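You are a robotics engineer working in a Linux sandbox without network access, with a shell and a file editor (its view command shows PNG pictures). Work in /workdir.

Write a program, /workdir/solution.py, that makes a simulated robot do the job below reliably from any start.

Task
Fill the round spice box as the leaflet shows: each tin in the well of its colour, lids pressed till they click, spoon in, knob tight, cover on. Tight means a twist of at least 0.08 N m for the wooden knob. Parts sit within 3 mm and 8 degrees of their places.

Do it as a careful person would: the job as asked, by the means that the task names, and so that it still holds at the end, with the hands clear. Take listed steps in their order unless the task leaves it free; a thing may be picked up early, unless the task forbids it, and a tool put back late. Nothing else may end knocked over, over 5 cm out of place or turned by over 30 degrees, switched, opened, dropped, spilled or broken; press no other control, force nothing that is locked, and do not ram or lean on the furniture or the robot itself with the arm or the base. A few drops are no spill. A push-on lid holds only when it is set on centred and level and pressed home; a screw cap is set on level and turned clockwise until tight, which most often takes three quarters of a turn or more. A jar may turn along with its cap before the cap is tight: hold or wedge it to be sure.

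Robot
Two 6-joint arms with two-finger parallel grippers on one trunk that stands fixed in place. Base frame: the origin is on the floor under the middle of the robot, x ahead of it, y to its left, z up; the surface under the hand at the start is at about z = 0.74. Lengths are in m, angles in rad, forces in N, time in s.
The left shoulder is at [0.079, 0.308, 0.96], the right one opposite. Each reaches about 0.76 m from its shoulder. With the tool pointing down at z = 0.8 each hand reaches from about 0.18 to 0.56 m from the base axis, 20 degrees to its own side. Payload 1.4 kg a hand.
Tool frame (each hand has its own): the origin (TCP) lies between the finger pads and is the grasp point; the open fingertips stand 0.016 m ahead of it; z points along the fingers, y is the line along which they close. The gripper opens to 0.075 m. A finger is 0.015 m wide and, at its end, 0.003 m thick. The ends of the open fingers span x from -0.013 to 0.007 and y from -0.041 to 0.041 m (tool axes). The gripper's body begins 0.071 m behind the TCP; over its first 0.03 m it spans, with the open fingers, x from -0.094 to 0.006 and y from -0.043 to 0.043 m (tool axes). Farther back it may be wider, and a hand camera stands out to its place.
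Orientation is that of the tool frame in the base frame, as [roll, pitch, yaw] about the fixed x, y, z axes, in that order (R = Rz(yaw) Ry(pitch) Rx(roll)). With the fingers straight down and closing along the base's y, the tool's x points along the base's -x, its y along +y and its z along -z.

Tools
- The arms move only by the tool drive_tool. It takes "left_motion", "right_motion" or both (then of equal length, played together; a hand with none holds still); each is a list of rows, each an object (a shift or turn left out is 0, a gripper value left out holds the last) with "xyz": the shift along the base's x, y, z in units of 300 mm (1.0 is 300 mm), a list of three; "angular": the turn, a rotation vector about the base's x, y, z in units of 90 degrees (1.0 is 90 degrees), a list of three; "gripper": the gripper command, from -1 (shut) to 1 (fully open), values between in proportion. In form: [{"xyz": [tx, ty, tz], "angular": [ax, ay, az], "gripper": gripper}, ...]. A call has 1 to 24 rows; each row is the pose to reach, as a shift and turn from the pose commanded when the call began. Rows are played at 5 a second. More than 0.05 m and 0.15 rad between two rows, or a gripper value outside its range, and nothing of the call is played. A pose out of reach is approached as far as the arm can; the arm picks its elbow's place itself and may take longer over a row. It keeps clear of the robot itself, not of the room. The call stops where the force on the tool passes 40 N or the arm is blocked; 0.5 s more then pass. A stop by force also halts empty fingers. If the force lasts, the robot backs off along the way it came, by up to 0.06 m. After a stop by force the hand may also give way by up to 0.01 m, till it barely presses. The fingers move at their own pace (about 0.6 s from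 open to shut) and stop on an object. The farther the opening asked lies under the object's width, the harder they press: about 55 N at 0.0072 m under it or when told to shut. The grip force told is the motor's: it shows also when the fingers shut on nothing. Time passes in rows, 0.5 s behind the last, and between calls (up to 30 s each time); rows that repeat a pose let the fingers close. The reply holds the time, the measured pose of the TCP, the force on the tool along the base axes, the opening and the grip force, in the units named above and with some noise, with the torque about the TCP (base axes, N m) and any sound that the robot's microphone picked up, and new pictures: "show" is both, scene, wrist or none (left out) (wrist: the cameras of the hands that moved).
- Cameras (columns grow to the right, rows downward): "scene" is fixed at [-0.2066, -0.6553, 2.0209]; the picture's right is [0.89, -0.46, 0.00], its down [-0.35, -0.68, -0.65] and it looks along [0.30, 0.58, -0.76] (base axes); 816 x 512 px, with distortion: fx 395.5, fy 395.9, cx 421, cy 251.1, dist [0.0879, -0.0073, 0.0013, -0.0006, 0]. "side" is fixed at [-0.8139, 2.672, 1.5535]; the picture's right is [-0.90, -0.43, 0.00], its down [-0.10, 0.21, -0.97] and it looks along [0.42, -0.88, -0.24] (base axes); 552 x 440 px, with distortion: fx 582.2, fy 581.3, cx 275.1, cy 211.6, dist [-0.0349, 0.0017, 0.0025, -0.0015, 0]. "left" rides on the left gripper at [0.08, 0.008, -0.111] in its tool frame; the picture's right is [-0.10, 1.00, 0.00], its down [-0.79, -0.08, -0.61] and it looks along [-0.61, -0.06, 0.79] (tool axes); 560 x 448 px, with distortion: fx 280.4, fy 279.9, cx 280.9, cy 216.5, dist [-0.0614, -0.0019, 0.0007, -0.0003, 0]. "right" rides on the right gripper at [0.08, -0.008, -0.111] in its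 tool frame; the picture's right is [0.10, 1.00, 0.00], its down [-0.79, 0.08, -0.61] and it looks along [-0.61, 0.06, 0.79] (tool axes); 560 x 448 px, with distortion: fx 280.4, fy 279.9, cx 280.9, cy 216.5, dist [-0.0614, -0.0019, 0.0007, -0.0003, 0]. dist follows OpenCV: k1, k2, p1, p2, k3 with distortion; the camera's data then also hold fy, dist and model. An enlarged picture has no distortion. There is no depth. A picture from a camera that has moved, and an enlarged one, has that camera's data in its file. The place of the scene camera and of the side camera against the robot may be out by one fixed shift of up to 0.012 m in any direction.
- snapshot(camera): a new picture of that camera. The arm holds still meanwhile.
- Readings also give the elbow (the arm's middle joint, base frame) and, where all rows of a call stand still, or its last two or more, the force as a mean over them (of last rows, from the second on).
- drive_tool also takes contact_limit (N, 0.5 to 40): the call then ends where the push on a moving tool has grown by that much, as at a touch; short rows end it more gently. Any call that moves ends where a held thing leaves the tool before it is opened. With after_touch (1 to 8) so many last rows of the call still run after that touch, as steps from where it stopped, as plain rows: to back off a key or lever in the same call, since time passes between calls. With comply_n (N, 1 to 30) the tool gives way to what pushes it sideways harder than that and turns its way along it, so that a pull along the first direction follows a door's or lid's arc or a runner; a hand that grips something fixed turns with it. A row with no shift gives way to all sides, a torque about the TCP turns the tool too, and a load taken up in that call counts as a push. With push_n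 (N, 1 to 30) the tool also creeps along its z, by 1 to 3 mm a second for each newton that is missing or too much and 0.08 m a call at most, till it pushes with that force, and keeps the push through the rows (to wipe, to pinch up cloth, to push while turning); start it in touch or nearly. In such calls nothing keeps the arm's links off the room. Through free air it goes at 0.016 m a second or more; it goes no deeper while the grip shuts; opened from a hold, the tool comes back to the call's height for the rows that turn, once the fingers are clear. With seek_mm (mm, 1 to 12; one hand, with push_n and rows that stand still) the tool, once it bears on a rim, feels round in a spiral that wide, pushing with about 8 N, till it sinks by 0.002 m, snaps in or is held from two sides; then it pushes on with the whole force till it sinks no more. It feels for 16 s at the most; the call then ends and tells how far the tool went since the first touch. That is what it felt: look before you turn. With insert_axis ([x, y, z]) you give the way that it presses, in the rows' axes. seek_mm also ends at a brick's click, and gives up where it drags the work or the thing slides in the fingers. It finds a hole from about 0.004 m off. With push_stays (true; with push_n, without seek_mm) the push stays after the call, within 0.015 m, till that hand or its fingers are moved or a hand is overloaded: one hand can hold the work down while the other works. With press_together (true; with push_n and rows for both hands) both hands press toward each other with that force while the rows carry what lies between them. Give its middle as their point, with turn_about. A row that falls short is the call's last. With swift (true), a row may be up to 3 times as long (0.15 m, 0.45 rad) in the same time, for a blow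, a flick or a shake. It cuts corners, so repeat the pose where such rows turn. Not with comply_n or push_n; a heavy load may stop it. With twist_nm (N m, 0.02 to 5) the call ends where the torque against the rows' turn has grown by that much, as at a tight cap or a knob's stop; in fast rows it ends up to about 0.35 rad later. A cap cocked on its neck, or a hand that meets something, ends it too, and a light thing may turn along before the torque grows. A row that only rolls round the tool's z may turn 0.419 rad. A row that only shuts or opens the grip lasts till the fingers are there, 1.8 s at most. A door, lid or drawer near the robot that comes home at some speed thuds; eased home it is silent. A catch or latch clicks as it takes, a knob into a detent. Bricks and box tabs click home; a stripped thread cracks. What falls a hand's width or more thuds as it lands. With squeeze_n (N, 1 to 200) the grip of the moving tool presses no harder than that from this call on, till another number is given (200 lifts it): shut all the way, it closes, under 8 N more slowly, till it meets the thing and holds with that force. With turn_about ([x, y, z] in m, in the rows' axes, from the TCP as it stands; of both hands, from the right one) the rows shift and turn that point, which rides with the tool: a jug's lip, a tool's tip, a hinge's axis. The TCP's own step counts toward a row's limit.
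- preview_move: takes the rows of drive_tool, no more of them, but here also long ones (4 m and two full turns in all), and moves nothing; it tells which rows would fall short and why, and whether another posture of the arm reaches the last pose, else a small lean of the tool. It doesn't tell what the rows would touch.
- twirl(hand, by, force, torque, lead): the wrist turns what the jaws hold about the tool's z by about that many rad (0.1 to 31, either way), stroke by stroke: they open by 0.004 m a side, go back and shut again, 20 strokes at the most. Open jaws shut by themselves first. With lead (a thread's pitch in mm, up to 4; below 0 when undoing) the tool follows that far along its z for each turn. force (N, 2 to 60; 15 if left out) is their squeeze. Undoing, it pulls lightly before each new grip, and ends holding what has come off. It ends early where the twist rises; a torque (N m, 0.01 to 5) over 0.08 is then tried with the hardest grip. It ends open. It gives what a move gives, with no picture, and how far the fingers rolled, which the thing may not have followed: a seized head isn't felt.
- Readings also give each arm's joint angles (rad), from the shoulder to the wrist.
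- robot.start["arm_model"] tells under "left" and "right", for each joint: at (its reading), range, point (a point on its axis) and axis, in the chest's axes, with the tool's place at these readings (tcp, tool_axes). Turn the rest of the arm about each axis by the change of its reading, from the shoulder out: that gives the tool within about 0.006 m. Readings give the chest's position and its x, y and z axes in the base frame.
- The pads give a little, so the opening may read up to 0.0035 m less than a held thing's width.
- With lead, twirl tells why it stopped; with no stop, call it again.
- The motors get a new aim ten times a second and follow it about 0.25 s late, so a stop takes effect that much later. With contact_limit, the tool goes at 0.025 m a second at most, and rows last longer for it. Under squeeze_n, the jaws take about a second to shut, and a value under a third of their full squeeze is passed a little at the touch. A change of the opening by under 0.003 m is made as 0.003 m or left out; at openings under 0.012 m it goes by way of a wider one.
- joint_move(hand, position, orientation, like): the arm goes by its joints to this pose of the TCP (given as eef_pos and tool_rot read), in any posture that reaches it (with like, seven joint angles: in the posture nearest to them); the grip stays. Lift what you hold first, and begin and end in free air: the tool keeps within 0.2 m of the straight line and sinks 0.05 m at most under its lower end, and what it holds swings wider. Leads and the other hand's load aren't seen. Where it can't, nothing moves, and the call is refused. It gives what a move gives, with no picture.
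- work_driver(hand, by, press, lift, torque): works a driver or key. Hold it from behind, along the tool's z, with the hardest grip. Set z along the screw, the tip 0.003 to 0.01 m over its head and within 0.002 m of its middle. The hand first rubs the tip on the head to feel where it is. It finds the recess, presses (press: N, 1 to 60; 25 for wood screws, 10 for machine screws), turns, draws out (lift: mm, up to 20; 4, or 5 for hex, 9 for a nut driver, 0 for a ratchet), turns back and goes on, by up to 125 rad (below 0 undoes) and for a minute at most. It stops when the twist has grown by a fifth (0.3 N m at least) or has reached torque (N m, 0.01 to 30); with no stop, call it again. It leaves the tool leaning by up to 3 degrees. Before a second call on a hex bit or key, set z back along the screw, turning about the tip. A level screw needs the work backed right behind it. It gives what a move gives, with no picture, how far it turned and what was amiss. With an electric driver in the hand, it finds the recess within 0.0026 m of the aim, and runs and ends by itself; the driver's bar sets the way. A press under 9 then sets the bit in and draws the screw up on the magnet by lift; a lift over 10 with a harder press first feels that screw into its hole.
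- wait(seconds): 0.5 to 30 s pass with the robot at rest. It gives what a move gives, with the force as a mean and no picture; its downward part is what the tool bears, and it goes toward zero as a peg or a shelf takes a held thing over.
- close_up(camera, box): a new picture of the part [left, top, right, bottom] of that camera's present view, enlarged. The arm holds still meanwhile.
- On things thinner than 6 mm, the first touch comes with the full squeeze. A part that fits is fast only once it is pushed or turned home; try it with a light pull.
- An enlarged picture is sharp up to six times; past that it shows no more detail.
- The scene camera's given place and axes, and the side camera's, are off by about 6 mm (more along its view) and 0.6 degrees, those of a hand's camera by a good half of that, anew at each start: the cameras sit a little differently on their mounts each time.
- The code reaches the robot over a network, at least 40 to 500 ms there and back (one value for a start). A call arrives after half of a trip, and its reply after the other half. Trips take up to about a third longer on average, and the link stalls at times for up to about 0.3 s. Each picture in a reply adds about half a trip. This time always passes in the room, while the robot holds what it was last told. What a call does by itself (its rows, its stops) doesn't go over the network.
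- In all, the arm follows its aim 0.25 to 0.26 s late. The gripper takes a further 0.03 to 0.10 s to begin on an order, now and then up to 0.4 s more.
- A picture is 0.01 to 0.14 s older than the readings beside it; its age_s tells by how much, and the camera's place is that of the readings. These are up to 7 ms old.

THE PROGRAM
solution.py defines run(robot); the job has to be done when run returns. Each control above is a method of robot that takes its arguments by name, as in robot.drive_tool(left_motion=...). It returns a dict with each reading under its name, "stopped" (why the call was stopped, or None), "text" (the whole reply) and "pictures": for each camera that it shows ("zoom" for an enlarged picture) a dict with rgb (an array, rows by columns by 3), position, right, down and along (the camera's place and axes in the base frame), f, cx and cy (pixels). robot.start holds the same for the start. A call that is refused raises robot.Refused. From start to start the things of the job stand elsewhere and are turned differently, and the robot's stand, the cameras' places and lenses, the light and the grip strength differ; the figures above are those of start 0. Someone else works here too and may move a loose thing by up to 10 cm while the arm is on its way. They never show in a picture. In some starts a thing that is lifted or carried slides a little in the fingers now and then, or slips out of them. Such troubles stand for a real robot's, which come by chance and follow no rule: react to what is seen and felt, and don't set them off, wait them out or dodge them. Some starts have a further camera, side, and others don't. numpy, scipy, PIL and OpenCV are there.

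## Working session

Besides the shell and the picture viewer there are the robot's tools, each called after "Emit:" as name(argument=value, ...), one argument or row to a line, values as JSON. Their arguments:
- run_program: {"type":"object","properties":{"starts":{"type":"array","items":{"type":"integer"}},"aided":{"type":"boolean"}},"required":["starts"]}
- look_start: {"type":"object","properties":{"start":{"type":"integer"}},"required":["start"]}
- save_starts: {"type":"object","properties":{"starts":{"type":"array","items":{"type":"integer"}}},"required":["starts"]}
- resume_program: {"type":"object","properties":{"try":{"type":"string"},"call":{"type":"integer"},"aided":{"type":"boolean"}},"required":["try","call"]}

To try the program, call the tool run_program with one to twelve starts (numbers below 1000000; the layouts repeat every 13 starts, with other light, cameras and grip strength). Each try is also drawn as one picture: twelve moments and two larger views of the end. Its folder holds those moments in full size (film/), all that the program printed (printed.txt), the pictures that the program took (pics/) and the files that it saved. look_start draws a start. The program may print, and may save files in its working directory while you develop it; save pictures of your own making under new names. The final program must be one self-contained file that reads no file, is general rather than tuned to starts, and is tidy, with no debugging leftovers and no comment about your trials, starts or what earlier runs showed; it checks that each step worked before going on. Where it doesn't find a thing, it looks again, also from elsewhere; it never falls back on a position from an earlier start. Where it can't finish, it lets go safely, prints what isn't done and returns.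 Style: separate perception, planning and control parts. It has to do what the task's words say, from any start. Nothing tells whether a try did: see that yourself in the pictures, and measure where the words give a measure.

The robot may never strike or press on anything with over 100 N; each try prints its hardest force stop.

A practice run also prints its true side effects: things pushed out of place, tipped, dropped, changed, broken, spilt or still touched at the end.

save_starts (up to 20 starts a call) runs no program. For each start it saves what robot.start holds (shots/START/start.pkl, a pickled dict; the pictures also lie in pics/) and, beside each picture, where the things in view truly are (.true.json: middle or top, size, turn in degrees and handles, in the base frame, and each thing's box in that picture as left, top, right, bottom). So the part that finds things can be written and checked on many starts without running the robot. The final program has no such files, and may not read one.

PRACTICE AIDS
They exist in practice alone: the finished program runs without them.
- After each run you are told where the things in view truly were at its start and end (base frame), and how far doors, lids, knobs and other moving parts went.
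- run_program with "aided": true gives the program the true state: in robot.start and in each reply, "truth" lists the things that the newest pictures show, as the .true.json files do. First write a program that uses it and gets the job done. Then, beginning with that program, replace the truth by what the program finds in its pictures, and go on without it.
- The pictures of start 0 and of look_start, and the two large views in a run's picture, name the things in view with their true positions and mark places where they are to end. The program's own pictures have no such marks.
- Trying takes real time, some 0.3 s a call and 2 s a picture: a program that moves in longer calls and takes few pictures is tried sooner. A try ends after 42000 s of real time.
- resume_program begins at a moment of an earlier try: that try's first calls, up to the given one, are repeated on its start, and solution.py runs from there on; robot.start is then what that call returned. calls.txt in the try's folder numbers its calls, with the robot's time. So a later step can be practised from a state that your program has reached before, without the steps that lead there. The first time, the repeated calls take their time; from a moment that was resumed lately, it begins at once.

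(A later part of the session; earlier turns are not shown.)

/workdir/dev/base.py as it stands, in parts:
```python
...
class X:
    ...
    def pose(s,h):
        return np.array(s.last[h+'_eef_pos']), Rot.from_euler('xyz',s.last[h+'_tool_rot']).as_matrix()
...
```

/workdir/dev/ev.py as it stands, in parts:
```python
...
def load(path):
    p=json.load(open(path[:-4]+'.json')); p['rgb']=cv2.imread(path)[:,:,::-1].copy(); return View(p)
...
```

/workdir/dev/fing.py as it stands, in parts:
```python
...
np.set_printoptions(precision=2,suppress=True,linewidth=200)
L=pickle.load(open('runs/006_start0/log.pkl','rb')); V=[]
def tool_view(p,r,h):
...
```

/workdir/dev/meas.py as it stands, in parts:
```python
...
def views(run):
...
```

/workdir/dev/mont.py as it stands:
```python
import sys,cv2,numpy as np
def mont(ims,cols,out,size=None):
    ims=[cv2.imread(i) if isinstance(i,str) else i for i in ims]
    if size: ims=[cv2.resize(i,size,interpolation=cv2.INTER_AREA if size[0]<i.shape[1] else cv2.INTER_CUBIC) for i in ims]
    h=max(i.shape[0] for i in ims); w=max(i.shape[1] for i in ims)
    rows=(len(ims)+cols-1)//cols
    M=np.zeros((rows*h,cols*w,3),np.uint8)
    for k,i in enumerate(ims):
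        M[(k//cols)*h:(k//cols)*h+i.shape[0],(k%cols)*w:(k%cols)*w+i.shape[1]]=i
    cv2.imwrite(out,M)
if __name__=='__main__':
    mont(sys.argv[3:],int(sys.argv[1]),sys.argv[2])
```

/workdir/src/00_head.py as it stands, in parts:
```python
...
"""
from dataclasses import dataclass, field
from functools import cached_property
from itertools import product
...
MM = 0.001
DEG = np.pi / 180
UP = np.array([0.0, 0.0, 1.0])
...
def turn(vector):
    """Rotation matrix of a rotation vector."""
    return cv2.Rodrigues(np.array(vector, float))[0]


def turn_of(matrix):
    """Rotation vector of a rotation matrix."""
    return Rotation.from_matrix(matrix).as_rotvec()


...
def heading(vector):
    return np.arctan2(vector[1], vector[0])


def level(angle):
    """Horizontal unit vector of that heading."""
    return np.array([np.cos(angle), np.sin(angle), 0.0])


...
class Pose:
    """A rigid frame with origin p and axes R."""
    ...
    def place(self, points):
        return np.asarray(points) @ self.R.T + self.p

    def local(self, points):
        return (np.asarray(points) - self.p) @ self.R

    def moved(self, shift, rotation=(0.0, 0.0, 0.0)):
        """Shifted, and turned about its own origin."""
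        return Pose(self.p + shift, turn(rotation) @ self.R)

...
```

View /workdir/v/a.png

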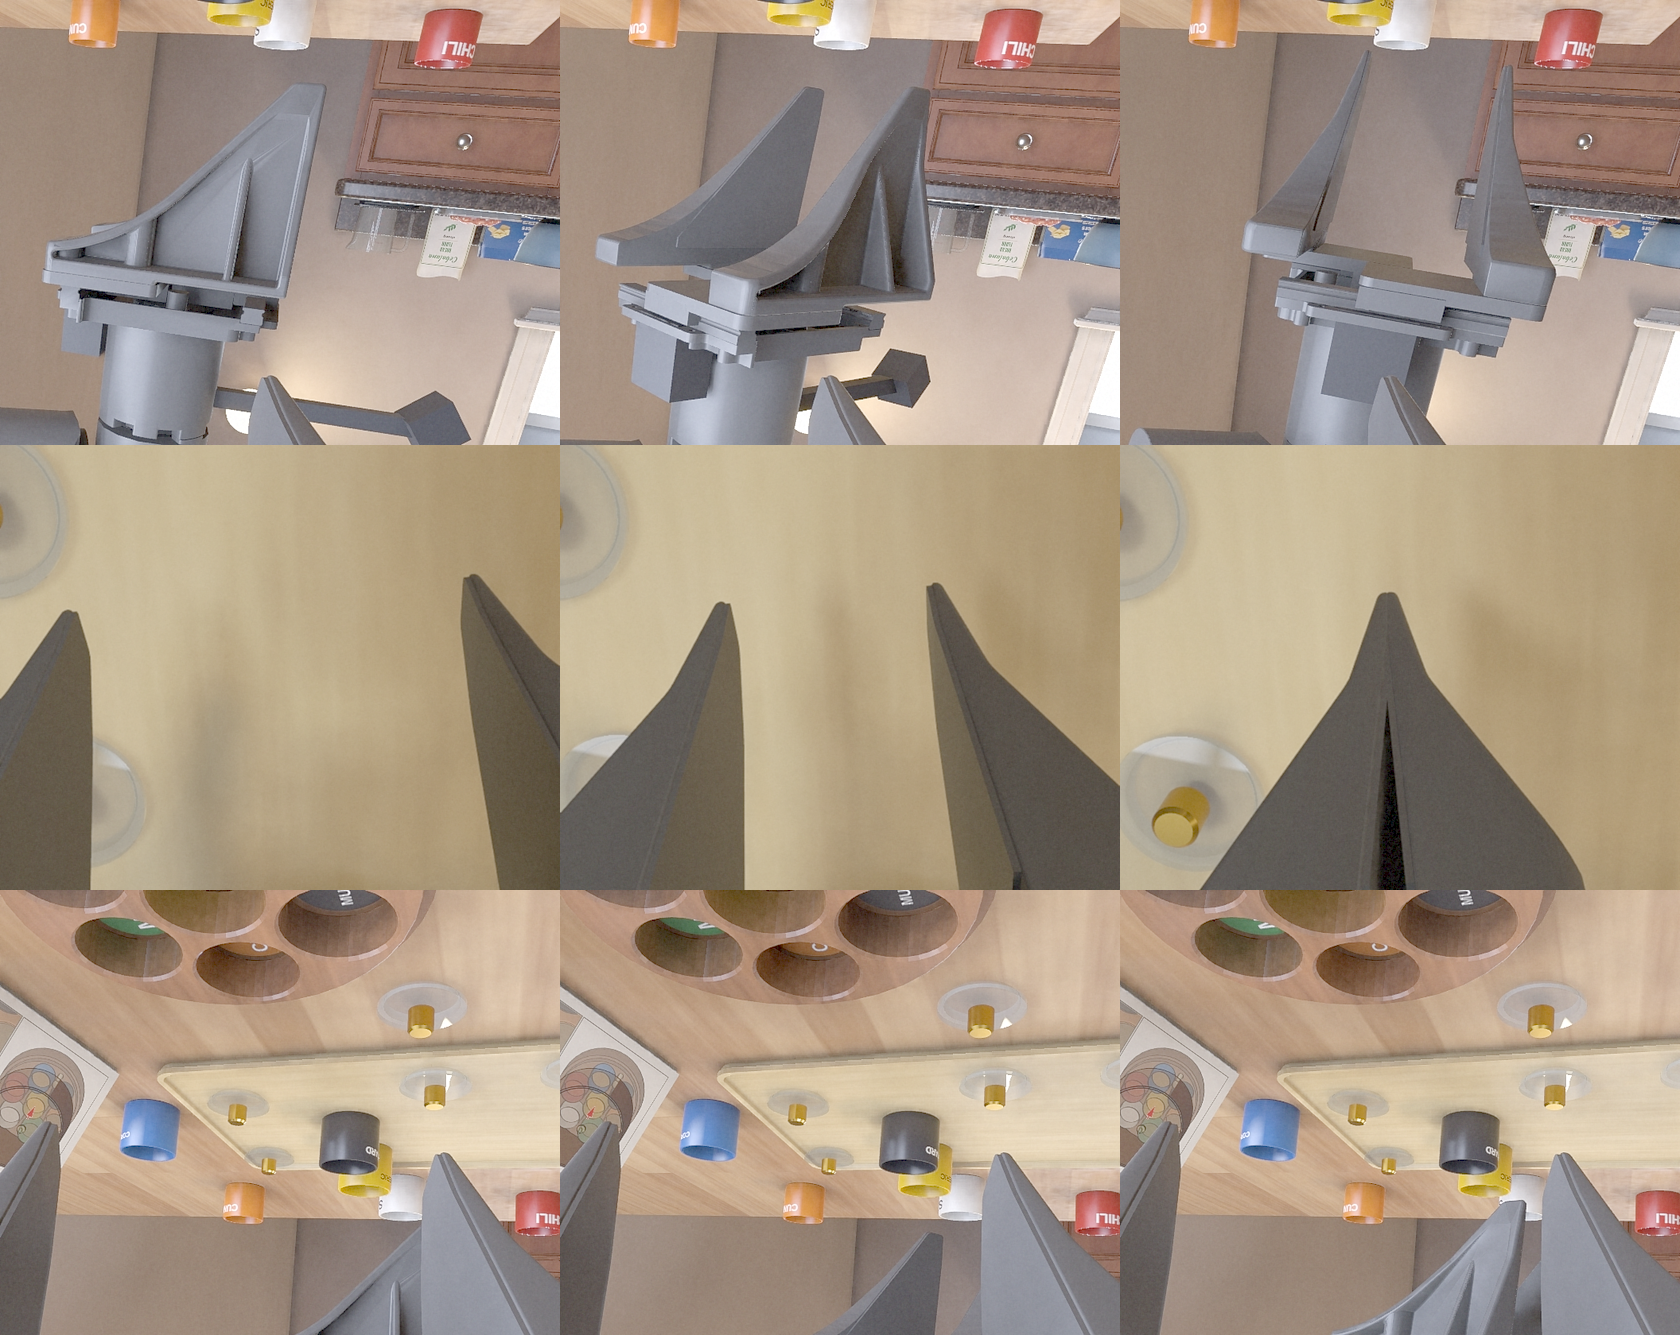

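```bash
cd /workdir && python - <<'E'
import json,glob
for k in range(13):
    t=json.load(open(f'shots/{k}/pics/000_left.true.json'))['things']
    d={x['name']:x for x in t}
    print(k,[(n[:5],d[n]['centre'][:2],d[n]['yaw']) for n in('round spice box','spice spoon','glazed box cover') if n in d])
E
python - <<'E'
import pickle
st,L=pickle.load(open('/workdir/runs/008_start0/log.pkl','rb')); print(L[-1][1]['text']); print(L[-1][1].keys()); print(st.keys()); print({k:v for k,v in st['pictures']['left'].items() if k!='rgb'})
E
```

```text
0 [('round', [0.454, -0.008], -90.0), ('spice', [0.439, -0.38], -90.0), ('glaze', [0.479, -0.245], -90.0)]
1 [('round', [0.391, -0.058], -95.0), ('spice', [0.389, -0.43], -90.0), ('glaze', [0.429, -0.295], -90.0)]
2 [('round', [0.531, -0.094], -113.0), ('spice', [0.539, -0.48], -90.0), ('glaze', [0.579, -0.345], -90.0)]
3 [('round', [0.448, -0.088], -97.0), ('spice', [0.443, -0.528], -89.0), ('glaze', [0.481, -0.393], -89.0)]
4 [('round', [0.435, 0.022], -87.0), ('spice', [0.432, -0.364], -91.0), ('glaze', [0.474, -0.229], -91.0)]
5 [('round', [0.465, 0.037], -113.0), ('spice', [0.429, -0.36], -86.0), ('glaze', [0.46, -0.223], -86.0)]
6 [('round', [0.449, -0.032], -87.0), ('spice', [0.424, -0.494], -87.0), ('glaze', [0.456, -0.357], -87.0)]
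7 [('round', [0.519, 0.055], -81.0), ('spice', [0.479, -0.368], -89.0), ('glaze', [0.517, -0.232], -89.0)]
8 [('round', [0.499, 0.009], -88.0), ('spice', [0.49, -0.374], -91.0), ('glaze', [0.532, -0.239], -91.0)]
9 [('round', [0.482, 0.093], -93.0), ('spice', [0.489, -0.33], -90.0), ('glaze', [0.483, -0.156], 170.0)]
10 [('round', [0.419, -0.042], -84.0), ('spice', [0.372, -0.497], -92.0), ('glaze', [0.418, -0.364], -92.0)]
11 [('round', [0.457, -0.053], -81.0), ('spice', [0.414, -0.43], -94.0), ('glaze', [0.463, -0.298], -94.0)]
12 [('round', [0.415, -0.099], -84.0), ('spice', [0.388, -0.461], -90.0), ('glaze', [0.427, -0.326], -90.0)]
time_s: 269.1
left_eef_pos: [0.2968, 0.2975, 0.9432]
left_tool_rot: [-3.133, -0.023, 3.131]
left_contact_force: [-0.6, 0.7, -2.9]
left_moment: [-0.03, -0.07, -0.09]
left_gripper_width: 0.0749
left_gripper_force: 0.1
left_joint angles: [0.005, 0.066, 0.0, 1.908, 1.19, 1.562, -0.003]
left_elbow: [0.098, 0.2998, 1.2228]
right_eef_pos: [0.2732, -0.6474, 0.8439]
right_tool_rot: [-3.138, 0.03, 2.146]
right_contact_force: [-0.4, 0.1, -0.8]
right_moment: [-0.12, -0.03, 0.06]
right_gripper_width: 0.0
right_gripper_force: 38.6
right_joint angles: [-1.018, 0.757, 0.0, 1.321, 1.035, 1.574, -0.023]
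right_elbow: [0.1662, -0.471, 1.1519]
right joints allow a turn about the tool's z of: [2.094, -2.094]
chest position: [-0.0, 0.0001, 0.9599]
chest axes: [[1.0, 0.0, 0.0], [0.0, 1.0, -0.0001], [0.0, 0.0001, 1.0]]
dict_keys(['stopped', 'text', 'time_s', 'left_eef_pos', 'left_tool_rot', 'left_contact_force', 'left_moment', 'left_gripper_width', 'left_gripper_force', 'left_joint angles', 'left_elbow', 'right_eef_pos', 'right_tool_rot', 'right_contact_force', 'right_moment', 'right_gripper_width', 'right_gripper_force', 'right_joint angles', 'right_elbow', "right joints allow a turn about the tool's z of", 'chest position', 'chest axes', 'pictures'])
dict_keys(['stopped', 'text', 'time_s', 'left_eef_pos', 'left_tool_rot', 'left_contact_force', 'left_moment', 'left_gripper_width', 'left_gripper_force', 'left_joint angles', 'left_elbow', 'right_eef_pos', 'right_tool_rot', 'right_contact_force', 'right_moment', 'right_gripper_width', 'right_gripper_force', 'right_joint angles', 'right_elbow', 'chest position', 'chest axes', 'arm_model'])Traceback (most recent call last):
  File "<stdin>", line 2, in <module>
KeyError: 'pictures'
```

```bash
cd /workdir && cat > src/10_shapes.py <<'E'

def table(rows, columns):
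    """Rows of lengths in mm as an array in m."""
    return np.array(rows, float).reshape(-1, columns) * MM


class Shape:
    """A kind of part, in a frame at the middle of its foot with z up.  Lengths are given in mm.

    solids, clear: opaque and clear tubes (x, y, inner radius, outer radius, bottom, top)
    rings: level circles that show as edges (x, y, radius, z)
    walls: upright cylinders whose sides show as edges (x, y, radius, bottom, top)
    discs: upright circles in the x-z plane (radius, z)
    """

    def __init__(self, name, solids, rings, walls=(), clear=(), discs=(), has_yaw=False):
        self.name, self.has_yaw = name, has_yaw
        self.solids = table(solids, 6)
        self.bulk = np.vstack([self.solids, table(clear, 6)])
        self.rings, self.walls, self.discs = table(rings, 4), table(walls, 5), table(discs, 2)
        self.radius = np.max(np.hypot(*self.bulk[:, :2].T) + self.bulk[:, 3])
        self.height = self.bulk[:, 5].max()

    def edges(self, eye, spacing):
        """Points on the edges as seen from eye, and the edges' directions there."""
        points, along = [], []
        circles = [((x, y, z), r, np.eye(3)[:2]) for x, y, r, z in self.rings]
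        circles += [((0, 0, z), r, np.eye(3)[::2]) for r, z in self.discs]
        for centre, radius, axes in circles:
            count = max(12, int(2 * np.pi * radius / spacing))
            angle = 2 * np.pi * np.arange(count) / count
            points.append(centre + radius * np.c_[np.cos(angle), np.sin(angle)] @ axes)
            along.append(np.c_[-np.sin(angle), np.cos(angle)] @ axes)
        for x, y, radius, bottom, top in self.walls:
            to_eye = eye - (x, y, 0)
            spread = np.arccos(min(1.0, radius / max(np.hypot(*to_eye[:2]), 1e-6)))
            count = max(2, int((top - bottom) / spacing))
            heights = bottom + (top - bottom) * (np.arange(count) + 0.5) / count
            for side in (-1, 1) if spread > 0.3 else ():
                foot = (x, y, 0) + radius * level(heading(to_eye) + side * spread)
                points.append(foot + heights[:, None] * UP)
                along.append(np.tile(UP, (count, 1)))
        return np.vstack(points), np.vstack(along)

    @cached_property
    def skin(self):
        """Points on the outside, for checks of clearance."""
        points = []
        for x, y, _, radius, bottom, top in self.bulk:
            angle = np.linspace(0, 2 * np.pi, int(8 + radius / (1.5 * MM)), endpoint=False)
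            points += [np.c_[x + radius * np.cos(angle), y + radius * np.sin(angle), z + 0 * angle]
                       for z in (bottom, top)]
        return np.vstack(points)


WELLS = [(0.0, 0.0)] + [tuple(58 * level(a * DEG)[:2]) for a in range(30, 360, 60)]
SPOON_HOLE = (-75.4, 0.0)

BOX = Shape(
    "box",
    solids=[(0, 0, 0, 95, 0, 7), (0, 0, 84, 95, 0, 22.5), (0, 0, 85, 88.5, 0, 30)]
    + [(*w, 25.7, 32, 0, 28.7) for w in WELLS] + [(*w, 27, 31, 0, 30) for w in WELLS],
    rings=[(0, 0, 95, 0.5), (0, 0, 95, 22.5), (0, 0, 88.5, 29), (*SPOON_HOLE, 5, 29),
           (*SPOON_HOLE, 6.2, 30)]
    + [(*w, r, z) for w in WELLS for r, z in ((25.7, 28.7), (27, 30), (22.8, 7.2))],
    walls=[(0, 0, 95, 0, 22)], has_yaw=True)
TIN = Shape(
    "tin",
    solids=[(0, 0, 23.3, 25, 0, 42), (0, 0, 0, 24, 0, 28)],
    rings=[(0, 0, 24.9, 41.7), (0, 0, 23.3, 41.8), (0, 0, 24.8, 0.3)],
    walls=[(0, 0, 25, 1, 41)])
LID = Shape(
    "lid",
    solids=[(0, 0, 0, 7.5, 7, 22)], clear=[(0, 0, 0, 25.5, 0, 7)],
    rings=[(0, 0, 25.5, 7), (0, 0, 25.5, 4.5), (0, 0, 7.5, 7), (0, 0, 7.5, 20.5), (0, 0, 6, 22)],
    walls=[(0, 0, 7.5, 7, 20.5)])
KNOB = Shape(
    "knob",
    solids=[(0, 0, 0, 11.8, 0, 16), (0, 0, 0, 15, 15.5, 26), (0, 0, 0, 11, 26, 30)],
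    rings=[(0, 0, 11.8, 0), (0, 0, 15, 15.5), (0, 0, 15, 26), (0, 0, 11, 30)],
    walls=[(0, 0, 11.8, 0, 15), (0, 0, 15, 15.5, 26)])
COVER = Shape(
    "cover",
    solids=[(0, 0, 89.5, 95, 0, 62), (0, 0, 0, 9, 49, 51), (0, 0, 0, 3, 49, 62)],
    clear=[(0, 0, 0, 90, 46, 49)],
    rings=[(0, 0, 95, 0.3), (0, 0, 95, 61.5), (0, 0, 89.5, 61.5), (0, 0, 9, 51), (0, 0, 9, 49),
           (0, 0, 3, 51), (0, 0, 2.2, 62)],
    walls=[(0, 0, 95, 0, 61), (0, 0, 3, 51, 61)])
HOLDER = Shape(
    "spoon holder",
    solids=[(0, 0, 5.5, 15, 0, 20)],
    rings=[(0, 0, 15, 0), (0, 0, 14.8, 19.8), (0, 0, 5.5, 20)],
    walls=[(0, 0, 15, 0, 20)])
SPOON = Shape(
    "spoon",
    solids=[(0, 0, 0, 4.5, 0, 41)], clear=[(0, 0, 0, 8, 43, 59)],
    rings=[(0, 0, 4.2, 0.3)], walls=[(0, 0, 4.5, 1, 40)], discs=[(8, 51)], has_yaw=True)


@dataclass(eq=False)
class Thing:
    """A part and where it is believed to be."""
    shape: Shape
    pose: Pose
    name: str = ""
    colour: np.ndarray = None
    seat: "Thing" = None        # what it has been fitted to

    def __str__(self):
        return self.name or self.shape.name

    def tubes(self, rows):
        """The given tubes of its shape where they stand, taken as upright."""
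        bottom = self.pose.place(rows[:, [0, 1, 4]])
        top = self.pose.place(rows[:, [0, 1, 5]])
        return np.c_[(bottom[:, :2] + top[:, :2]) / 2, rows[:, 2:4], bottom[:, 2], top[:, 2]]


# The gripper, in the tool frame.  A finger is given by cuts across it: z, x of its far edge, and
# its thickness; its edge on the camera's side is straight.
FINGER_FRONT = 6.5 * MM
FINGER_CUTS = table([(16, -6, 2.5), (-8, -27, 7), (-25, -42, 14), (-42, -62, 23), (-53, -94, 30),
                     (-71, -94, 30)], 3)
PALM = table([(-94, 6, -43, 43, -95, -71), (-72, -14, -30, 30, -200, -95)], 6)
CAMERA_ARM = table([(-14, 70, -14, 14, -119, -107), (66, 92, -20, 20, -126, -99)], 6)
OPEN = 75 * MM
DOWN = np.diag([-1.0, 1.0, -1.0])


def finger_corners(width, side, cuts):
    return np.array([(x, side * (width / 2 + y), z) for z, far, thick in cuts
                     for x in (FINGER_FRONT, far) for y in (0, thick)])


@cache
def gripper_hulls(width):
    """The gripper as convex pieces, each as the planes that bound it."""
    pieces = [finger_corners(width, side, cuts) for side in (-1, 1)
              for cuts in (FINGER_CUTS[:2], FINGER_CUTS[1:4], FINGER_CUTS[3:])]
    pieces += [list(product(*block.reshape(3, 2))) for block in PALM]
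    return [np.unique(ConvexHull(piece).equations.round(6), axis=0) for piece in pieces]


@cache
def gripper_skin(width):
    """Points on the gripper's outside: those of the fingertips, and those of the rest."""
    points = []
    for z in np.r_[16:-10:-4, -14:-72:-8] * MM:
        far, thick = (np.interp(-z, -FINGER_CUTS[:, 0], FINGER_CUTS[:, k]) for k in (1, 2))
        for x in np.linspace(far, FINGER_FRONT, 5 if z > -10 * MM else 8):
            points += [(x, side * (width / 2 + y), z) for side in (-1, 1) for y in (0, thick)]
    for block in np.vstack([PALM, CAMERA_ARM]):
        points += product(*(np.linspace(a, b, 2 + int((b - a) / (25 * MM)))
                            for a, b in block.reshape(3, 2)))
    return np.array(points)


# The arms.  Joints: heading, shoulder, elbow, wrist pitch, wrist yaw, roll.
ARM_BASE = {"left": np.array([0.06, 0.3, 0.96]), "right": np.array([0.06, -0.3, 0.96])}
SHOULDER, UPPER_ARM, FOREARM, WRIST, ELBOW_CRANK = 0.02, 0.264, 0.2523, 0.0741, 0.2402
TCP_FROM_WRIST = np.array([0.044, 0.0, 0.166])
JOINT_LOW = np.array([-2.5, -1.536, ELBOW_CRANK, -1.536, -1.536, -2.059])
JOINT_HIGH = np.array([2.5, 2.059, 3.054, 1.536, 1.536, 2.059])


def arm_chain(hand, q):
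    """A point on each joint's axis, the axes, and the pose of the tool."""
    out, side = level(q[0]), level(q[0] + np.pi / 2)
    points = [ARM_BASE[hand], ARM_BASE[hand] + SHOULDER * out]
    pitch = q[1] + q[2] + q[3]
    for length, angle in ((UPPER_ARM, q[1]), (FOREARM, q[1] + q[2] - ELBOW_CRANK), (WRIST, pitch)):
        points.append(points[-1] + length * (np.sin(angle) * out + np.cos(angle) * UP))
    wrist = turn(pitch * side) @ turn(q[0] * UP)
    R = wrist @ turn((q[4], 0, 0)) @ turn(q[5] * UP)
    return (np.array(points + points[-1:]), np.array([UP, side, side, side, wrist[:, 0], R[:, 2]]),
            Pose(points[-1] + R @ TCP_FROM_WRIST, R))


def forward(hand, q):
    return arm_chain(hand, q)[2]


def jacobian(hand, q, point):
    """Shift of a point that rides with the tool, and its turn, for each joint."""
    points, axes, _ = arm_chain(hand, q)
    return np.vstack([np.cross(axes, point - points).T, axes.T])


def inverse(hand, pose):
    """Joint angles for a tool pose; beyond the reach, those of the stretched arm."""
    x, y, z = pose.p - pose.R @ TCP_FROM_WRIST - ARM_BASE[hand]
    course = math.atan2(y, x)
    out = math.cos(course) * pose.R[0] + math.sin(course) * pose.R[1]
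    side = math.cos(course) * pose.R[1] - math.sin(course) * pose.R[0]
    pitch = math.atan2(out[2], pose.R[2, 2]) % (2 * np.pi)
    r = math.hypot(x, y) - SHOULDER - WRIST * math.sin(pitch)
    z -= WRIST * math.cos(pitch)
    cosine = (r * r + z * z - UPPER_ARM ** 2 - FOREARM ** 2) / (2 * UPPER_ARM * FOREARM)
    bend = math.acos(max(-1.0, min(1.0, cosine)))
    shoulder = math.atan2(r, z) - math.atan2(FOREARM * math.sin(bend),
                                             UPPER_ARM + FOREARM * math.cos(bend))
    elbow = bend + ELBOW_CRANK
    return np.array([course, shoulder, elbow, pitch - shoulder - elbow,
                     -math.asin(max(-1.0, min(1.0, side[2]))), math.atan2(side[0], side[1])])
E
python - <<'E'
import re
s=open('/workdir/src/00_head.py').read()
s=s.replace("from dataclasses import dataclass, field\nfrom functools import cached_property","import math\nfrom dataclasses import dataclass\nfrom functools import cache, cached_property")
open('/workdir/src/00_head.py','w').write(s)
E
cat > dev/lib.py <<'E'
import glob,sys,pickle,json,os
sys.path.insert(0,'/workdir/dev')
def source(dev=True):
    out=''
    for f in sorted(glob.glob('/workdir/src/*.py')): out+=open(f).read().rstrip('\n')+'\n\n'
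    if not dev: out=''.join(l for l in out.splitlines(True) if not l.rstrip().endswith('#D'))
    return out.rstrip('\n')+'\n'
def note(*a): pass
open('/tmp/sol_dev.py','w').write(source())
exec(compile(source(),'/tmp/sol_dev.py','exec'))
from mont import mont
np.set_printoptions(precision=2,suppress=True,linewidth=200)
E
python - <<'E'
import sys; sys.path.insert(0,'dev')
from lib import *
st,L=pickle.load(open('runs/008_start0/log.pkl','rb'))
E=[]
for t,r,c in L:
    for h in('left','right'):
        P=Pose(r[h+'_eef_pos'],Rotation.from_euler('xyz',r[h+'_tool_rot']).as_matrix()); q=inverse(h,P); j=np.array(r[h+'_joint angles'])[[0,1,3,4,5,6]]
        j=np.array([-j[0],j[1],j[2],j[3],np.pi/2-j[4],-j[5]]); F=forward(h,q)
        E.append(np.r_[(q-j)/DEG,(F.p-P.p)/MM,turn_of(F.R@P.R.T)/DEG])
E=np.array(E); print(E.mean(0),E.std(0),np.abs(E).max(0),sep='\n')
print(gripper_skin(0.05).shape,[h.shape for h in gripper_hulls(0.05)])
E
```

```text
[-4.36 -0.    0.04 -0.04 -1.68 -0.92 -0.   -0.   -0.    0.   -0.   -0.  ]
[29.86  0.05  0.06  0.05  7.01 23.84  0.    0.    0.    0.    0.    0.  ]
[116.99   0.14   0.35   0.23  31.22  62.73   0.     0.     0.     0.     0.     0.  ]
(609, 3) [(6, 4), (6, 4), (8, 4), (6, 4), (6, 4), (8, 4), (6, 4), (6, 4)]
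```

```bash
cd /workdir && cat > src/20_fit.py <<'E'

# ======================================================================================
# Perception
# ======================================================================================

class View:
    """A picture, with the pose of its camera (x right, y down, z along)."""

    def __init__(self, picture, pose, tool=None, width=OPEN):
        self.rgb, self.pose, self.tool, self.width = picture["rgb"], pose, tool, width
        self.focal = np.array([picture["f"], picture.get("fy", picture["f"])])
        self.centre = np.array([picture["cx"], picture["cy"]])
        self.lens = np.array(picture.get("dist", np.zeros(5)), float)
        self.size = np.array(self.rgb.shape[1::-1])
        self.blurred = {}

    def pixels(self, points):
        seen = self.pose.local(points).astype(np.asarray(points).dtype)
        depth = np.maximum(seen[..., 2], 1e-3)
        x, y = seen[..., 0] / depth, seen[..., 1] / depth
        if self.lens.any():
            k1, k2, p1, p2, _ = self.lens.tolist()
            r2 = np.minimum(x * x + y * y, 2.5)
            gain = 1 + r2 * (k1 + k2 * r2) + 2 * p1 * y + 2 * p2 * x
            x, y = x * gain + p2 * r2, y * gain + p1 * r2
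        (fx, fy), (cx, cy) = self.focal.tolist(), self.centre.tolist()
        return np.stack([x * fx + cx, y * fy + cy], -1)

    def inside(self, points, border=4):
        pixels = self.pixels(points)
        return np.all((pixels > border) & (pixels < self.size - 1 - border), -1)

    def scale(self, point):
        """Pixels per metre at that point."""
        return self.focal[0] / max(self.pose.local(point)[2], 0.03)

    def shows(self, points, others=()):
        """Which points are in the picture, and hidden neither by the gripper nor by others."""
        shown = self.inside(points)
        if others:
            tubes = np.vstack([thing.tubes(thing.shape.solids) for thing in others])
            shown &= ~behind_tubes(points, self.pose.p, tubes, 0.0)
        if self.tool is not None:
            shown &= ~behind_hulls(self.tool.local(points), self.tool.local(self.pose.p),
                                   gripper_hulls(round(self.width, 3)))
        return shown

    def colours(self, points):
        return sample(cv2.GaussianBlur(self.rgb, (0, 0), 1.0), self.pixels(points)[None])[0] + 1.0

    @cached_property
    def tone(self):
        """The picture on a scale where the grain is about even."""
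        return cv2.GaussianBlur(16 * np.sqrt(self.rgb.astype(np.float32) + 4), (0, 0), 0.8)

    @cached_property
    def slopes(self):
        smooth = cv2.GaussianBlur(self.tone, (0, 0), 0.6)
        gx, gy = (cv2.Sobel(smooth, -1, *order, scale=1 / 8) for order in ((1, 0), (0, 1)))
        return (gx * gx - gy * gy).sum(2), 2 * (gx * gy).sum(2)

    @cached_property
    def grain(self):
        """The slope of tone that a plain surface shows."""
        return max(0.3, float(np.sqrt(np.percentile(np.hypot(*self.slopes), 40))))

    def edge_map(self, blur):
        """Edges of even strength, as harmonics of their direction, blurred by so many pixels."""
        if not self.blurred:
            power = np.hypot(*self.slopes) + 1e-9
            weight = power / (cv2.dilate(power, np.ones((5, 5))) + (2.5 * self.grain) ** 2)
            self.blurred[0] = weight[..., None] * harmonics(*(s / power for s in self.slopes))
        if blur not in self.blurred:
            self.blurred[blur] = cv2.GaussianBlur(self.blurred[0], (0, 0), blur) * math.hypot(1, blur)
        return self.blurred[blur]


def harmonics(cos2, sin2):
    return np.stack([cos2, sin2, 0.8 * (cos2 * cos2 - sin2 * sin2), 1.6 * cos2 * sin2], -1)


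def sample(image, pixels):
    return cv2.remap(image, np.asarray(pixels, np.float32), None, cv2.INTER_LINEAR)


def behind_tubes(points, eye, tubes, slack):
    """Which points are hidden from the eye by upright tubes, these made thinner by slack."""
    ray = (eye - points)[:, None]
    start = points[:, None, :2] - tubes[:, :2]
    rise = np.where(np.abs(ray[..., 2]) < 1e-9, 1e-9, ray[..., 2])
    ends = [(z - points[:, 2:]) / rise for z in (tubes[:, 4] + slack, tubes[:, 5] - slack)]
    run = (ray[..., :2] ** 2).sum(-1) + 1e-12
    nearest = -(start * ray[..., :2]).sum(-1) / run
    miss = (start ** 2).sum(-1) - nearest ** 2 * run
    outer = np.sqrt(np.maximum((tubes[:, 3] - slack) ** 2 - miss, 0) / run)
    inner = np.sqrt(np.maximum((tubes[:, 2] + slack) ** 2 * (tubes[:, 2] > 0) - miss, 0) / run)
    enter = np.maximum(np.maximum(np.minimum(*ends), nearest - outer), 0)
    leave = np.minimum(np.minimum(np.maximum(*ends), nearest + outer), 1)
    return ((enter < leave) & ((enter < nearest - inner) | (leave > nearest + inner))).any(1)


def behind_hulls(points, eye, hulls, margin=0.7 * MM):
    """Which points are hidden from the eye by convex bodies, these grown by the margin."""
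    hidden = np.zeros(len(points), bool)
    for planes in hulls:
        rate = (eye - points) @ planes[:, :3].T + 1e-12
        crossing = (margin - planes[:, 3] - points @ planes[:, :3].T) / rate
        hidden |= (np.where(rate < 0, crossing, 0).max(1).clip(0)
                   < np.where(rate > 0, crossing, 1).min(1))
    return hidden


def outline(view, shape, pose, others=(), pitch=6):
    """The edges of a shape that the view shows: points so many pixels apart, and directions."""
    eye = pose.local(view.pose.p)
    points, along = shape.edges(eye, pitch / view.scale(pose.p))
    keep = ~behind_tubes(points, eye, shape.solids, 0.35 * MM)
    points, along = pose.place(points[keep]), along[keep] @ pose.R.T
    keep = view.shows(points, others)
    return points[keep], along[keep]


def edge_normals(view, points, along):
    step = view.pixels(points + 1e-4 * along) - view.pixels(points)
    step /= np.linalg.norm(step, axis=1, keepdims=True) + 1e-12
    return np.c_[step[:, 1], -step[:, 0]]


def support(view, placings, normals, blur):
    """How well each placing (a set of points) of an outline lies on the picture's edges."""
    wanted = harmonics(normals[:, 0] ** 2 - normals[:, 1] ** 2, 2 * normals[:, 0] * normals[:, 1])
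    found = sample(view.edge_map(blur), view.pixels(placings.astype(np.float32)))
    return found.reshape(len(found), -1) @ wanted.astype(np.float32).ravel() / len(normals)


def nearest_edges(view, points, normals, span):
    """How far along its normal each point is from an edge (pixels), and how clear that edge is."""
    steps = np.arange(-span - 1.5, span + 1.6, 0.5)
    across = view.pixels(points)[:, None] + steps[:, None] * normals[:, None]
    beside = np.c_[-normals[:, 1], normals[:, 0]][:, None]
    profile = sum(sample(view.tone, across + k * beside) for k in (-3, -1.5, 0, 1.5, 3)) / 5
    slope = np.linalg.norm(profile[:, 3:-1] - profile[:, 1:-3], axis=2)
    before, here, after = slope[:, :-2], slope[:, 1:-1], slope[:, 2:]
    place = steps[3:-3] + 0.25 * (before - after) / np.minimum(before - 2 * here + after, -1e-6)
    clear = ((here >= before) & (here > after)) * here ** 2 / (here ** 2 + (2 * view.grain) ** 2)
    best = np.arange(len(points)), np.argmax(clear / (1 + (steps[3:-3] / span) ** 2), 1)
    return np.clip(place[best], -span, span), clear[best]


def leeway(shift, rotation=0.0, axes=np.eye(3)):
    """How far a pose may be off (one standard deviation) along and about the given axes."""
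    spread = np.zeros((6, 6))
    spread[:3, :3], spread[3:, 3:] = axes * shift, axes * rotation
    return spread


@dataclass
class Fit:
    pose: Pose
    match: float        # share of the outline that lies on edges
    count: int          # points of the outline that are in view
    error: np.ndarray   # standard deviation of the position


def fit_outline(view, edges_at, guess, spread, pivot):
    """The pose near the guess whose outline, edges_at(pose), best fits the picture."""
    random = np.random.default_rng(0)

    def posed(u):
        step = spread @ u
        return Pose(pivot + step[:3] + turn(step[3:]) @ (guess.p - pivot), turn(step[3:]) @ guess.R)

    def linear(u):
        """The outline at u, its normals, and how its points move with u in space and in pixels."""
        points, along = edges_at(posed(u))
        if len(points) < 12:
            raise Unseen
        normals = edge_normals(view, points, along)
        lever = points - pivot - spread[:3] @ u
        moves = spread[:3].T[:, None] + np.cross(spread[3:].T[:, None], lever)
        rates = ((view.pixels(points + 0.01 * moves) - view.pixels(points)) * normals).sum(-1).T
        return points, normals, moves, 100 * rates

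    def search():
        """A cloud of poses, narrowed down on ever sharper edge maps."""
        best, cloud = np.zeros(6), None
        for blur in (8, 4, 2, 1):
            points, normals, moves, rates = linear(best)
            strength, modes = np.linalg.eigh(rates.T @ rates / len(rates))
            if cloud is None and math.sqrt(strength[-1]) < blur / 2 and blur > 1:
                continue
            some = random.permutation(len(points))[:200]
            stride = modes / np.sqrt(strength / (0.8 * blur) ** 2 + 3)
            for _ in range(2):
                if cloud is None:
                    trial = 1.4 * random.normal(size=(2500, 6))
                else:
                    trial = np.vstack([cloud, np.repeat(cloud, 14, 0)
                                       + random.normal(size=(14 * len(cloud), 6)) @ stride.T])
                placings = points[some] + np.tensordot(trial - best, moves[:, some], 1)
                score = support(view, placings, normals[some], blur) - 0.004 * (trial ** 2).sum(1)
                cloud = trial[np.argsort(-score)[:50]]
            best = cloud[0]
        return best

    try:
        u = search()
        for span in (3, 2, 1.5):
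            points, normals, _, rates = linear(u)
            offset, clear = nearest_edges(view, points, normals, span)
            step = np.zeros(6)
            for width in (span, 0.6 * span, 0.9):
                weight = clear / (1 + ((offset - rates @ step) / width) ** 2) ** 2
                normal = rates.T @ (rates * weight[:, None]) + np.eye(6)
                step = np.linalg.solve(normal, rates.T @ (weight * offset) - u)
            u = u + step
    except Unseen:
        return Fit(guess, 0.0, 0, np.full(3, np.inf))
    match = np.mean(clear * (np.abs(offset - rates @ step) < 1.0))
    error = np.sqrt(np.diag(spread @ np.linalg.inv(normal) @ spread.T)[:3])
    return Fit(posed(u), match, len(points), error)


class Unseen(Exception):
    """Too little of an outline is in view."""


def fit_shape(view, shape, guess, spread, others=()):
    if not shape.has_yaw:
        spread = spread.copy()
        spread[3:] -= np.outer(guess.axis, guess.axis @ spread[3:])
    return fit_outline(view, lambda pose: outline(view, shape, pose, others), guess, spread,
                       guess.place(shape.height / 2 * UP))
E
cat > dev/vis.py <<'E'
from lib import *
def tool_pose(r,h): return Pose(r[h+'_eef_pos'],Rotation.from_euler('xyz',r[h+'_tool_rot']).as_matrix())
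def cam_pose(p): return Pose(p['position'],Rotation.from_matrix(np.array([p['right'],p['down'],p['along']]).T).as_matrix())
def bgr(v,g=0.7,k=1): 
    im=(255*(v.rgb[:,:,::-1]/255.)**g).astype('uint8')
    return im if k==1 else cv2.resize(im,None,fx=k,fy=k,interpolation=cv2.INTER_CUBIC)
def dots(im,v,pts,al,k=1,flip=False):
    if len(pts)==0: return im
    n=edge_normals(v,pts,al); o,c=nearest_edges(v,pts,n,1.5)
    for u,oo,cc in zip(v.pixels(pts),o,c):
        cv2.circle(im,tuple(int(round(16*((a+.5)*k-.5))) for a in u),14,(0,255,0) if abs(oo)<1 and cc>0.4 else (255,0,255),-1,cv2.LINE_AA,4)
    return im
def label(im,t,y=14): 
    cv2.putText(im,t,(4,y),0,0.45,(0,0,0),3,cv2.LINE_AA); cv2.putText(im,t,(4,y),0,0.45,(255,255,255),1,cv2.LINE_AA); return im
E
cat > /tmp/t1.py <<'E'
import sys,time; sys.path.insert(0,'/workdir/dev')
from vis import *
import meas
out=[]
for v0 in [v for v in meas.views('003_start0') if v.zoom]:
    d={'tin':(TIN,[0.438,0.545,0.74]),'lid':(LID,[0.37,-0.532,0.74]),'stud':(COVER,[0.479,-0.245,0.748]),'spoon':(HOLDER,[0.439,-0.38,0.748]),'knob':(KNOB,[0.276,-0.457,0.74])}
    if v0.tag not in d: continue
    v=View(dict(rgb=v0.rgb,f=v0.f[0],cx=v0.c[0],cy=v0.c[1]),Pose(v0.o,v0.R)); sh,p=d[v0.tag]
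    t=time.time(); f=fit_shape(v,sh,Pose(p),leeway(np.array([5,5,3])*MM,1*DEG))
    print(v0.tag,(f.pose.p-p)/MM,turn_of(f.pose.R)/DEG,'%.2f'%f.match,f.count,f.error/MM,'grain %.2f t %.2f'%(v.grain,time.time()-t),'px/mm %.1f'%(v.scale(f.pose.p)*MM))
    out.append(dots(bgr(v),v,*outline(v,sh,f.pose)))
mont(out,3,'v/a.png')
E
python /tmp/t1.py
```

```text
spoon [-1.43 -3.74  1.17] [-0.4  -0.46  0.  ] 0.71 153 [0.22 0.04 0.26] grain 0.86 t 0.09 px/mm 4.3
spoon [-1.47 -2.27 -2.63] [-0.95 -0.02  0.  ] 0.74 154 [0.04 0.22 0.3 ] grain 0.89 t 0.07 px/mm 4.3
stud [ 1.32 -0.64  1.18] [-0.3  -0.12  0.  ] 0.82 124 [0.44 0.11 0.29] grain 0.62 t 0.07 px/mm 5.9
lid [-1.29 -3.45  1.46] [-0.71  0.3   0.  ] 0.63 346 [0.12 0.02 0.1 ] grain 0.76 t 0.09 px/mm 5.1
lid [-1.72 -3.49  0.25] [-0.61 -0.24  0.  ] 0.78 324 [0.06 0.02 0.14] grain 0.82 t 0.08 px/mm 4.4
knob [ 5.52 -0.86  0.59] [-0.72 -0.49  0.  ] 0.84 191 [0.23 0.03 0.17] grain 0.94 t 0.08 px/mm 4.2
knob [ 4.71  0.49 -0.61] [-0.66 -0.14  0.  ] 0.84 167 [0.18 0.04 0.28] grain 0.89 t 0.07 px/mm 3.7
tin [-6.59  4.77 -1.3 ] [1.3  1.73 0.  ] 0.89 253 [0.07 0.03 0.12] grain 0.83 t 0.08 px/mm 3.4
tin [-7.3   2.3   0.03] [1.38 1.09 0.  ] 0.85 309 [0.09 0.03 0.07] grain 0.85 t 0.08 px/mm 4.1
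```

View /workdir/v/a.png

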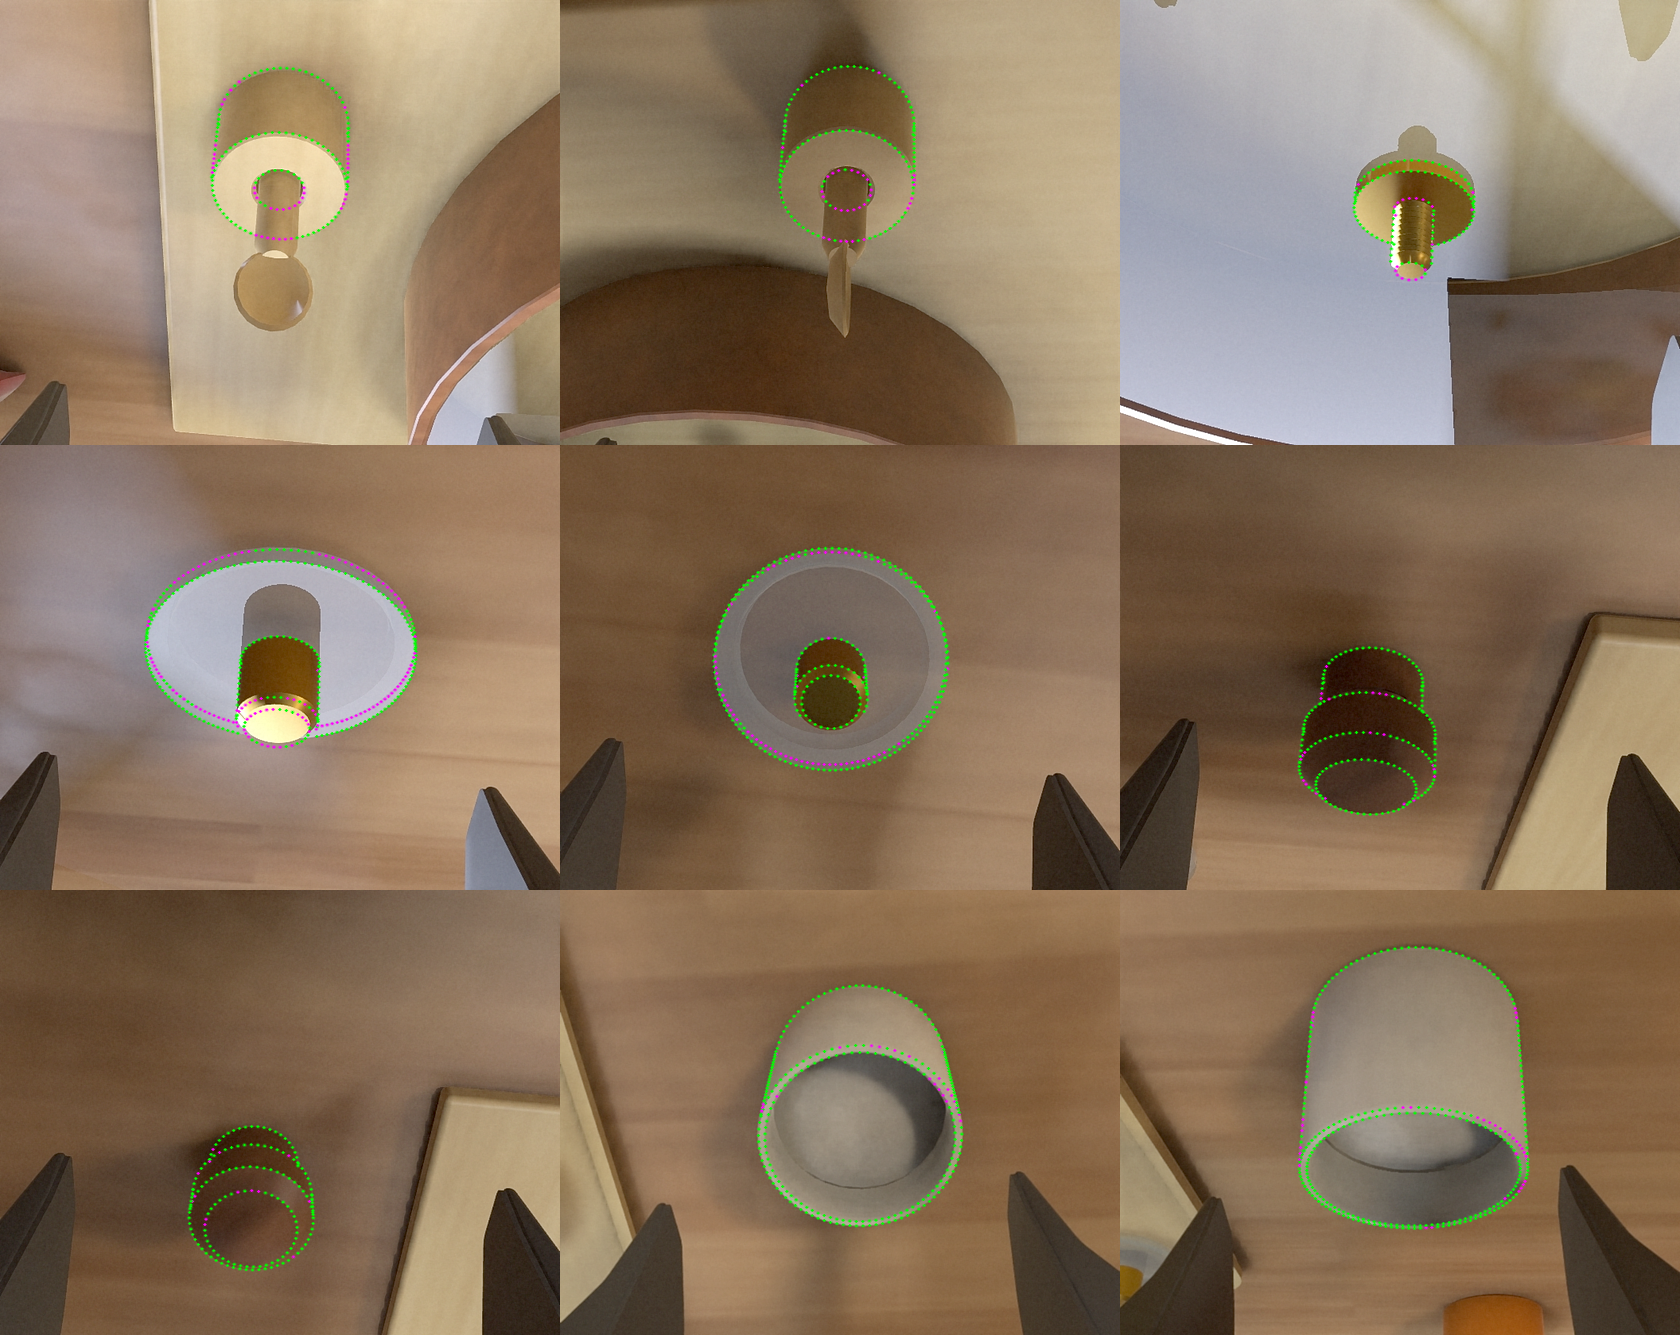

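```bash
cd /workdir && cat > /tmp/t2.py <<'E'
import sys,time; sys.path.insert(0,'/workdir/dev')
from vis import *
L=pickle.load(open('runs/006_start0/log.pkl','rb')); V=[]
for t,r,c in L:
    if t=='go': last=r
    if t=='ownz':
        p=r['pictures']['zoom']; v=View(p,tool_pose(last,'left').inverse()@cam_pose(p)); v.w=last['left_gripper_width']; V.append(v)
print([v.w for v in V],V[0].pose.p/MM,V[0].pose.R)
def verts(x):
    A=(x[0],x[1],x[2]); K=(6.5,x[3],x[4]); S=(6.5,x[5],-30); I=(x[0],x[6],x[2]); F=(x[7],x[8],x[9]); G=(-27,x[10],x[11])
    return np.array([A,K,S,I,F,G])*MM
def model(x,w):
    A,K,S,I,F,G=verts(x); P=[];T=[]
    for a,b,n,lo,hi in[(A,K,14,.12,.92),(K,S,12,.1,.9),(A,I,3,.25,.75)]+([(I,F,8,.2,.8),(F,G,14,.1,.9)] if w>0.015 else []):
        for s in(-1,1):
            t=np.linspace(lo,hi,n)[:,None]; p=a+(b-a)*t+[0,w/2,0]; P.append(p*[1,s,1]); T.append(np.tile((b-a)/np.linalg.norm(b-a)*[1,s,1],(n,1)))
    return np.vstack(P),np.vstack(T)
x0=np.r_[6,2.5,15.6,7,-8,16,0,-6,0,15.6,0.5,-8, 0.5,-1.15,-5.4, -0.37,0.04,-0.04]; sig=np.r_[.05,1,.05,2,2,2,.05,2,.2,.3,1,2,3,3,3,.1,.1,.1]
base=[v.pose for v in V]
def setcam(x):
    for v,b in zip(V,base): v.pose=b.moved(x[12:15]*MM,x[15:18]*DEG)
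# first lock from hand-read pixels
obs=[(0,-1,0,(66,167)),(0,1,0,(475,130)),(2,-1,0,(159,158)),(2,1,0,(377,138)),(2,-1,1,(111,242)),(2,1,1,(431,220)),(4,-1,1,(228,237)),(4,1,1,(308,232)),(0,-1,1,(8,245)),(0,1,1,(537,200)),(0,-1,4,(90,215)),(0,1,4,(460,184)),(2,-1,4,(179,202)),(2,1,4,(366,186))]
def r0(x):
    setcam(x); return np.r_[np.concatenate([V[i].pixels((verts(x)[k]+[0,V[i].w/2,0])*[1,s,1])-u for i,s,k,u in obs])/2,(x-x0)/sig]
s=least_squares(r0,x0); x=s.x; print(x,np.abs(s.fun).max())
for span in(12,8,5,3,2,2):
    setcam(x); D=[]
    for v in V:
        P,T=model(x,v.w); n=edge_normals(v,P,T); o,c=nearest_edges(v,P,n,span); D.append((v.pixels(P)+o[:,None]*n,n,c*v.inside(P)))
    def res(x):
        setcam(x); return np.r_[np.concatenate([((v.pixels(model(x,v.w)[0])-u)*n).sum(1)*c/0.5 for v,(u,n,c) in zip(V,D)]),(x-x0)/sig]
    s=least_squares(res,x,loss='soft_l1'); x=s.x; print(span,x,np.median(np.abs(s.fun)))
setcam(x); print(verts(x)/MM)
mont([dots(bgr(v),v,*model(x,v.w)) for v in V],3,'v/a.png')
E
python /tmp/t2.py
```

```text
[0.0749, 0.0562, 0.0382, 0.0191, 0.0] [  80.72    7.85 -110.9 ] [[-0.1  -0.79 -0.61]
 [ 1.   -0.08 -0.06]
 [ 0.   -0.61  0.79]]
[  6.     2.21  15.6    6.88 -11.18  16.     0.    -5.29   0.01  15.57   0.5   -8.     1.63  -0.97  -2.12  -0.39   0.04  -0.04] 3.6063190012107214
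12 [  5.94   2.63  15.59   6.69 -12.9   13.42  -0.13  -5.81  -0.16  16.36   0.18  -7.27  -2.91  -0.99  -3.54  -0.4    1.76  -0.03] 0.9303445025988577
8 [  5.94   2.58  15.59   6.74 -12.9   13.6   -0.12  -5.85  -0.16  16.2    0.18  -7.43  -2.4   -1.    -3.29  -0.4    1.52  -0.05] 0.9810476484030539
5 [  5.94   2.57  15.59   6.81 -12.66  13.89  -0.13  -5.88  -0.16  16.17   0.19  -7.69  -1.64  -0.94  -2.8   -0.38   1.17  -0.04] 0.9146129676688406
3 [  5.99   2.73  15.61   7.29 -11.99  14.83  -0.03  -5.59  -0.15  15.45   0.25  -9.46   1.21  -0.58  -1.86  -0.26   0.07   0.01] 0.4932034251351318
2 [  6.02   2.75  15.61   7.41 -12.12  14.93  -0.01  -5.6   -0.15  15.25   0.29  -9.66   1.45  -0.58  -1.94  -0.26   0.02   0.  ] 0.4456307146365198
2 [  6.02   2.74  15.61   7.41 -12.15  14.92  -0.01  -5.61  -0.16  15.25   0.3   -9.6    1.42  -0.59  -1.94  -0.26   0.03  -0.  ] 0.4433939427695277
[[  6.02   2.74  15.61]
 [  6.5    7.41 -12.15]
 [  6.5   14.92 -30.  ]
 [  6.02  -0.01  15.61]
 [ -5.61  -0.16  15.25]
 [-27.     0.3   -9.6 ]]
```

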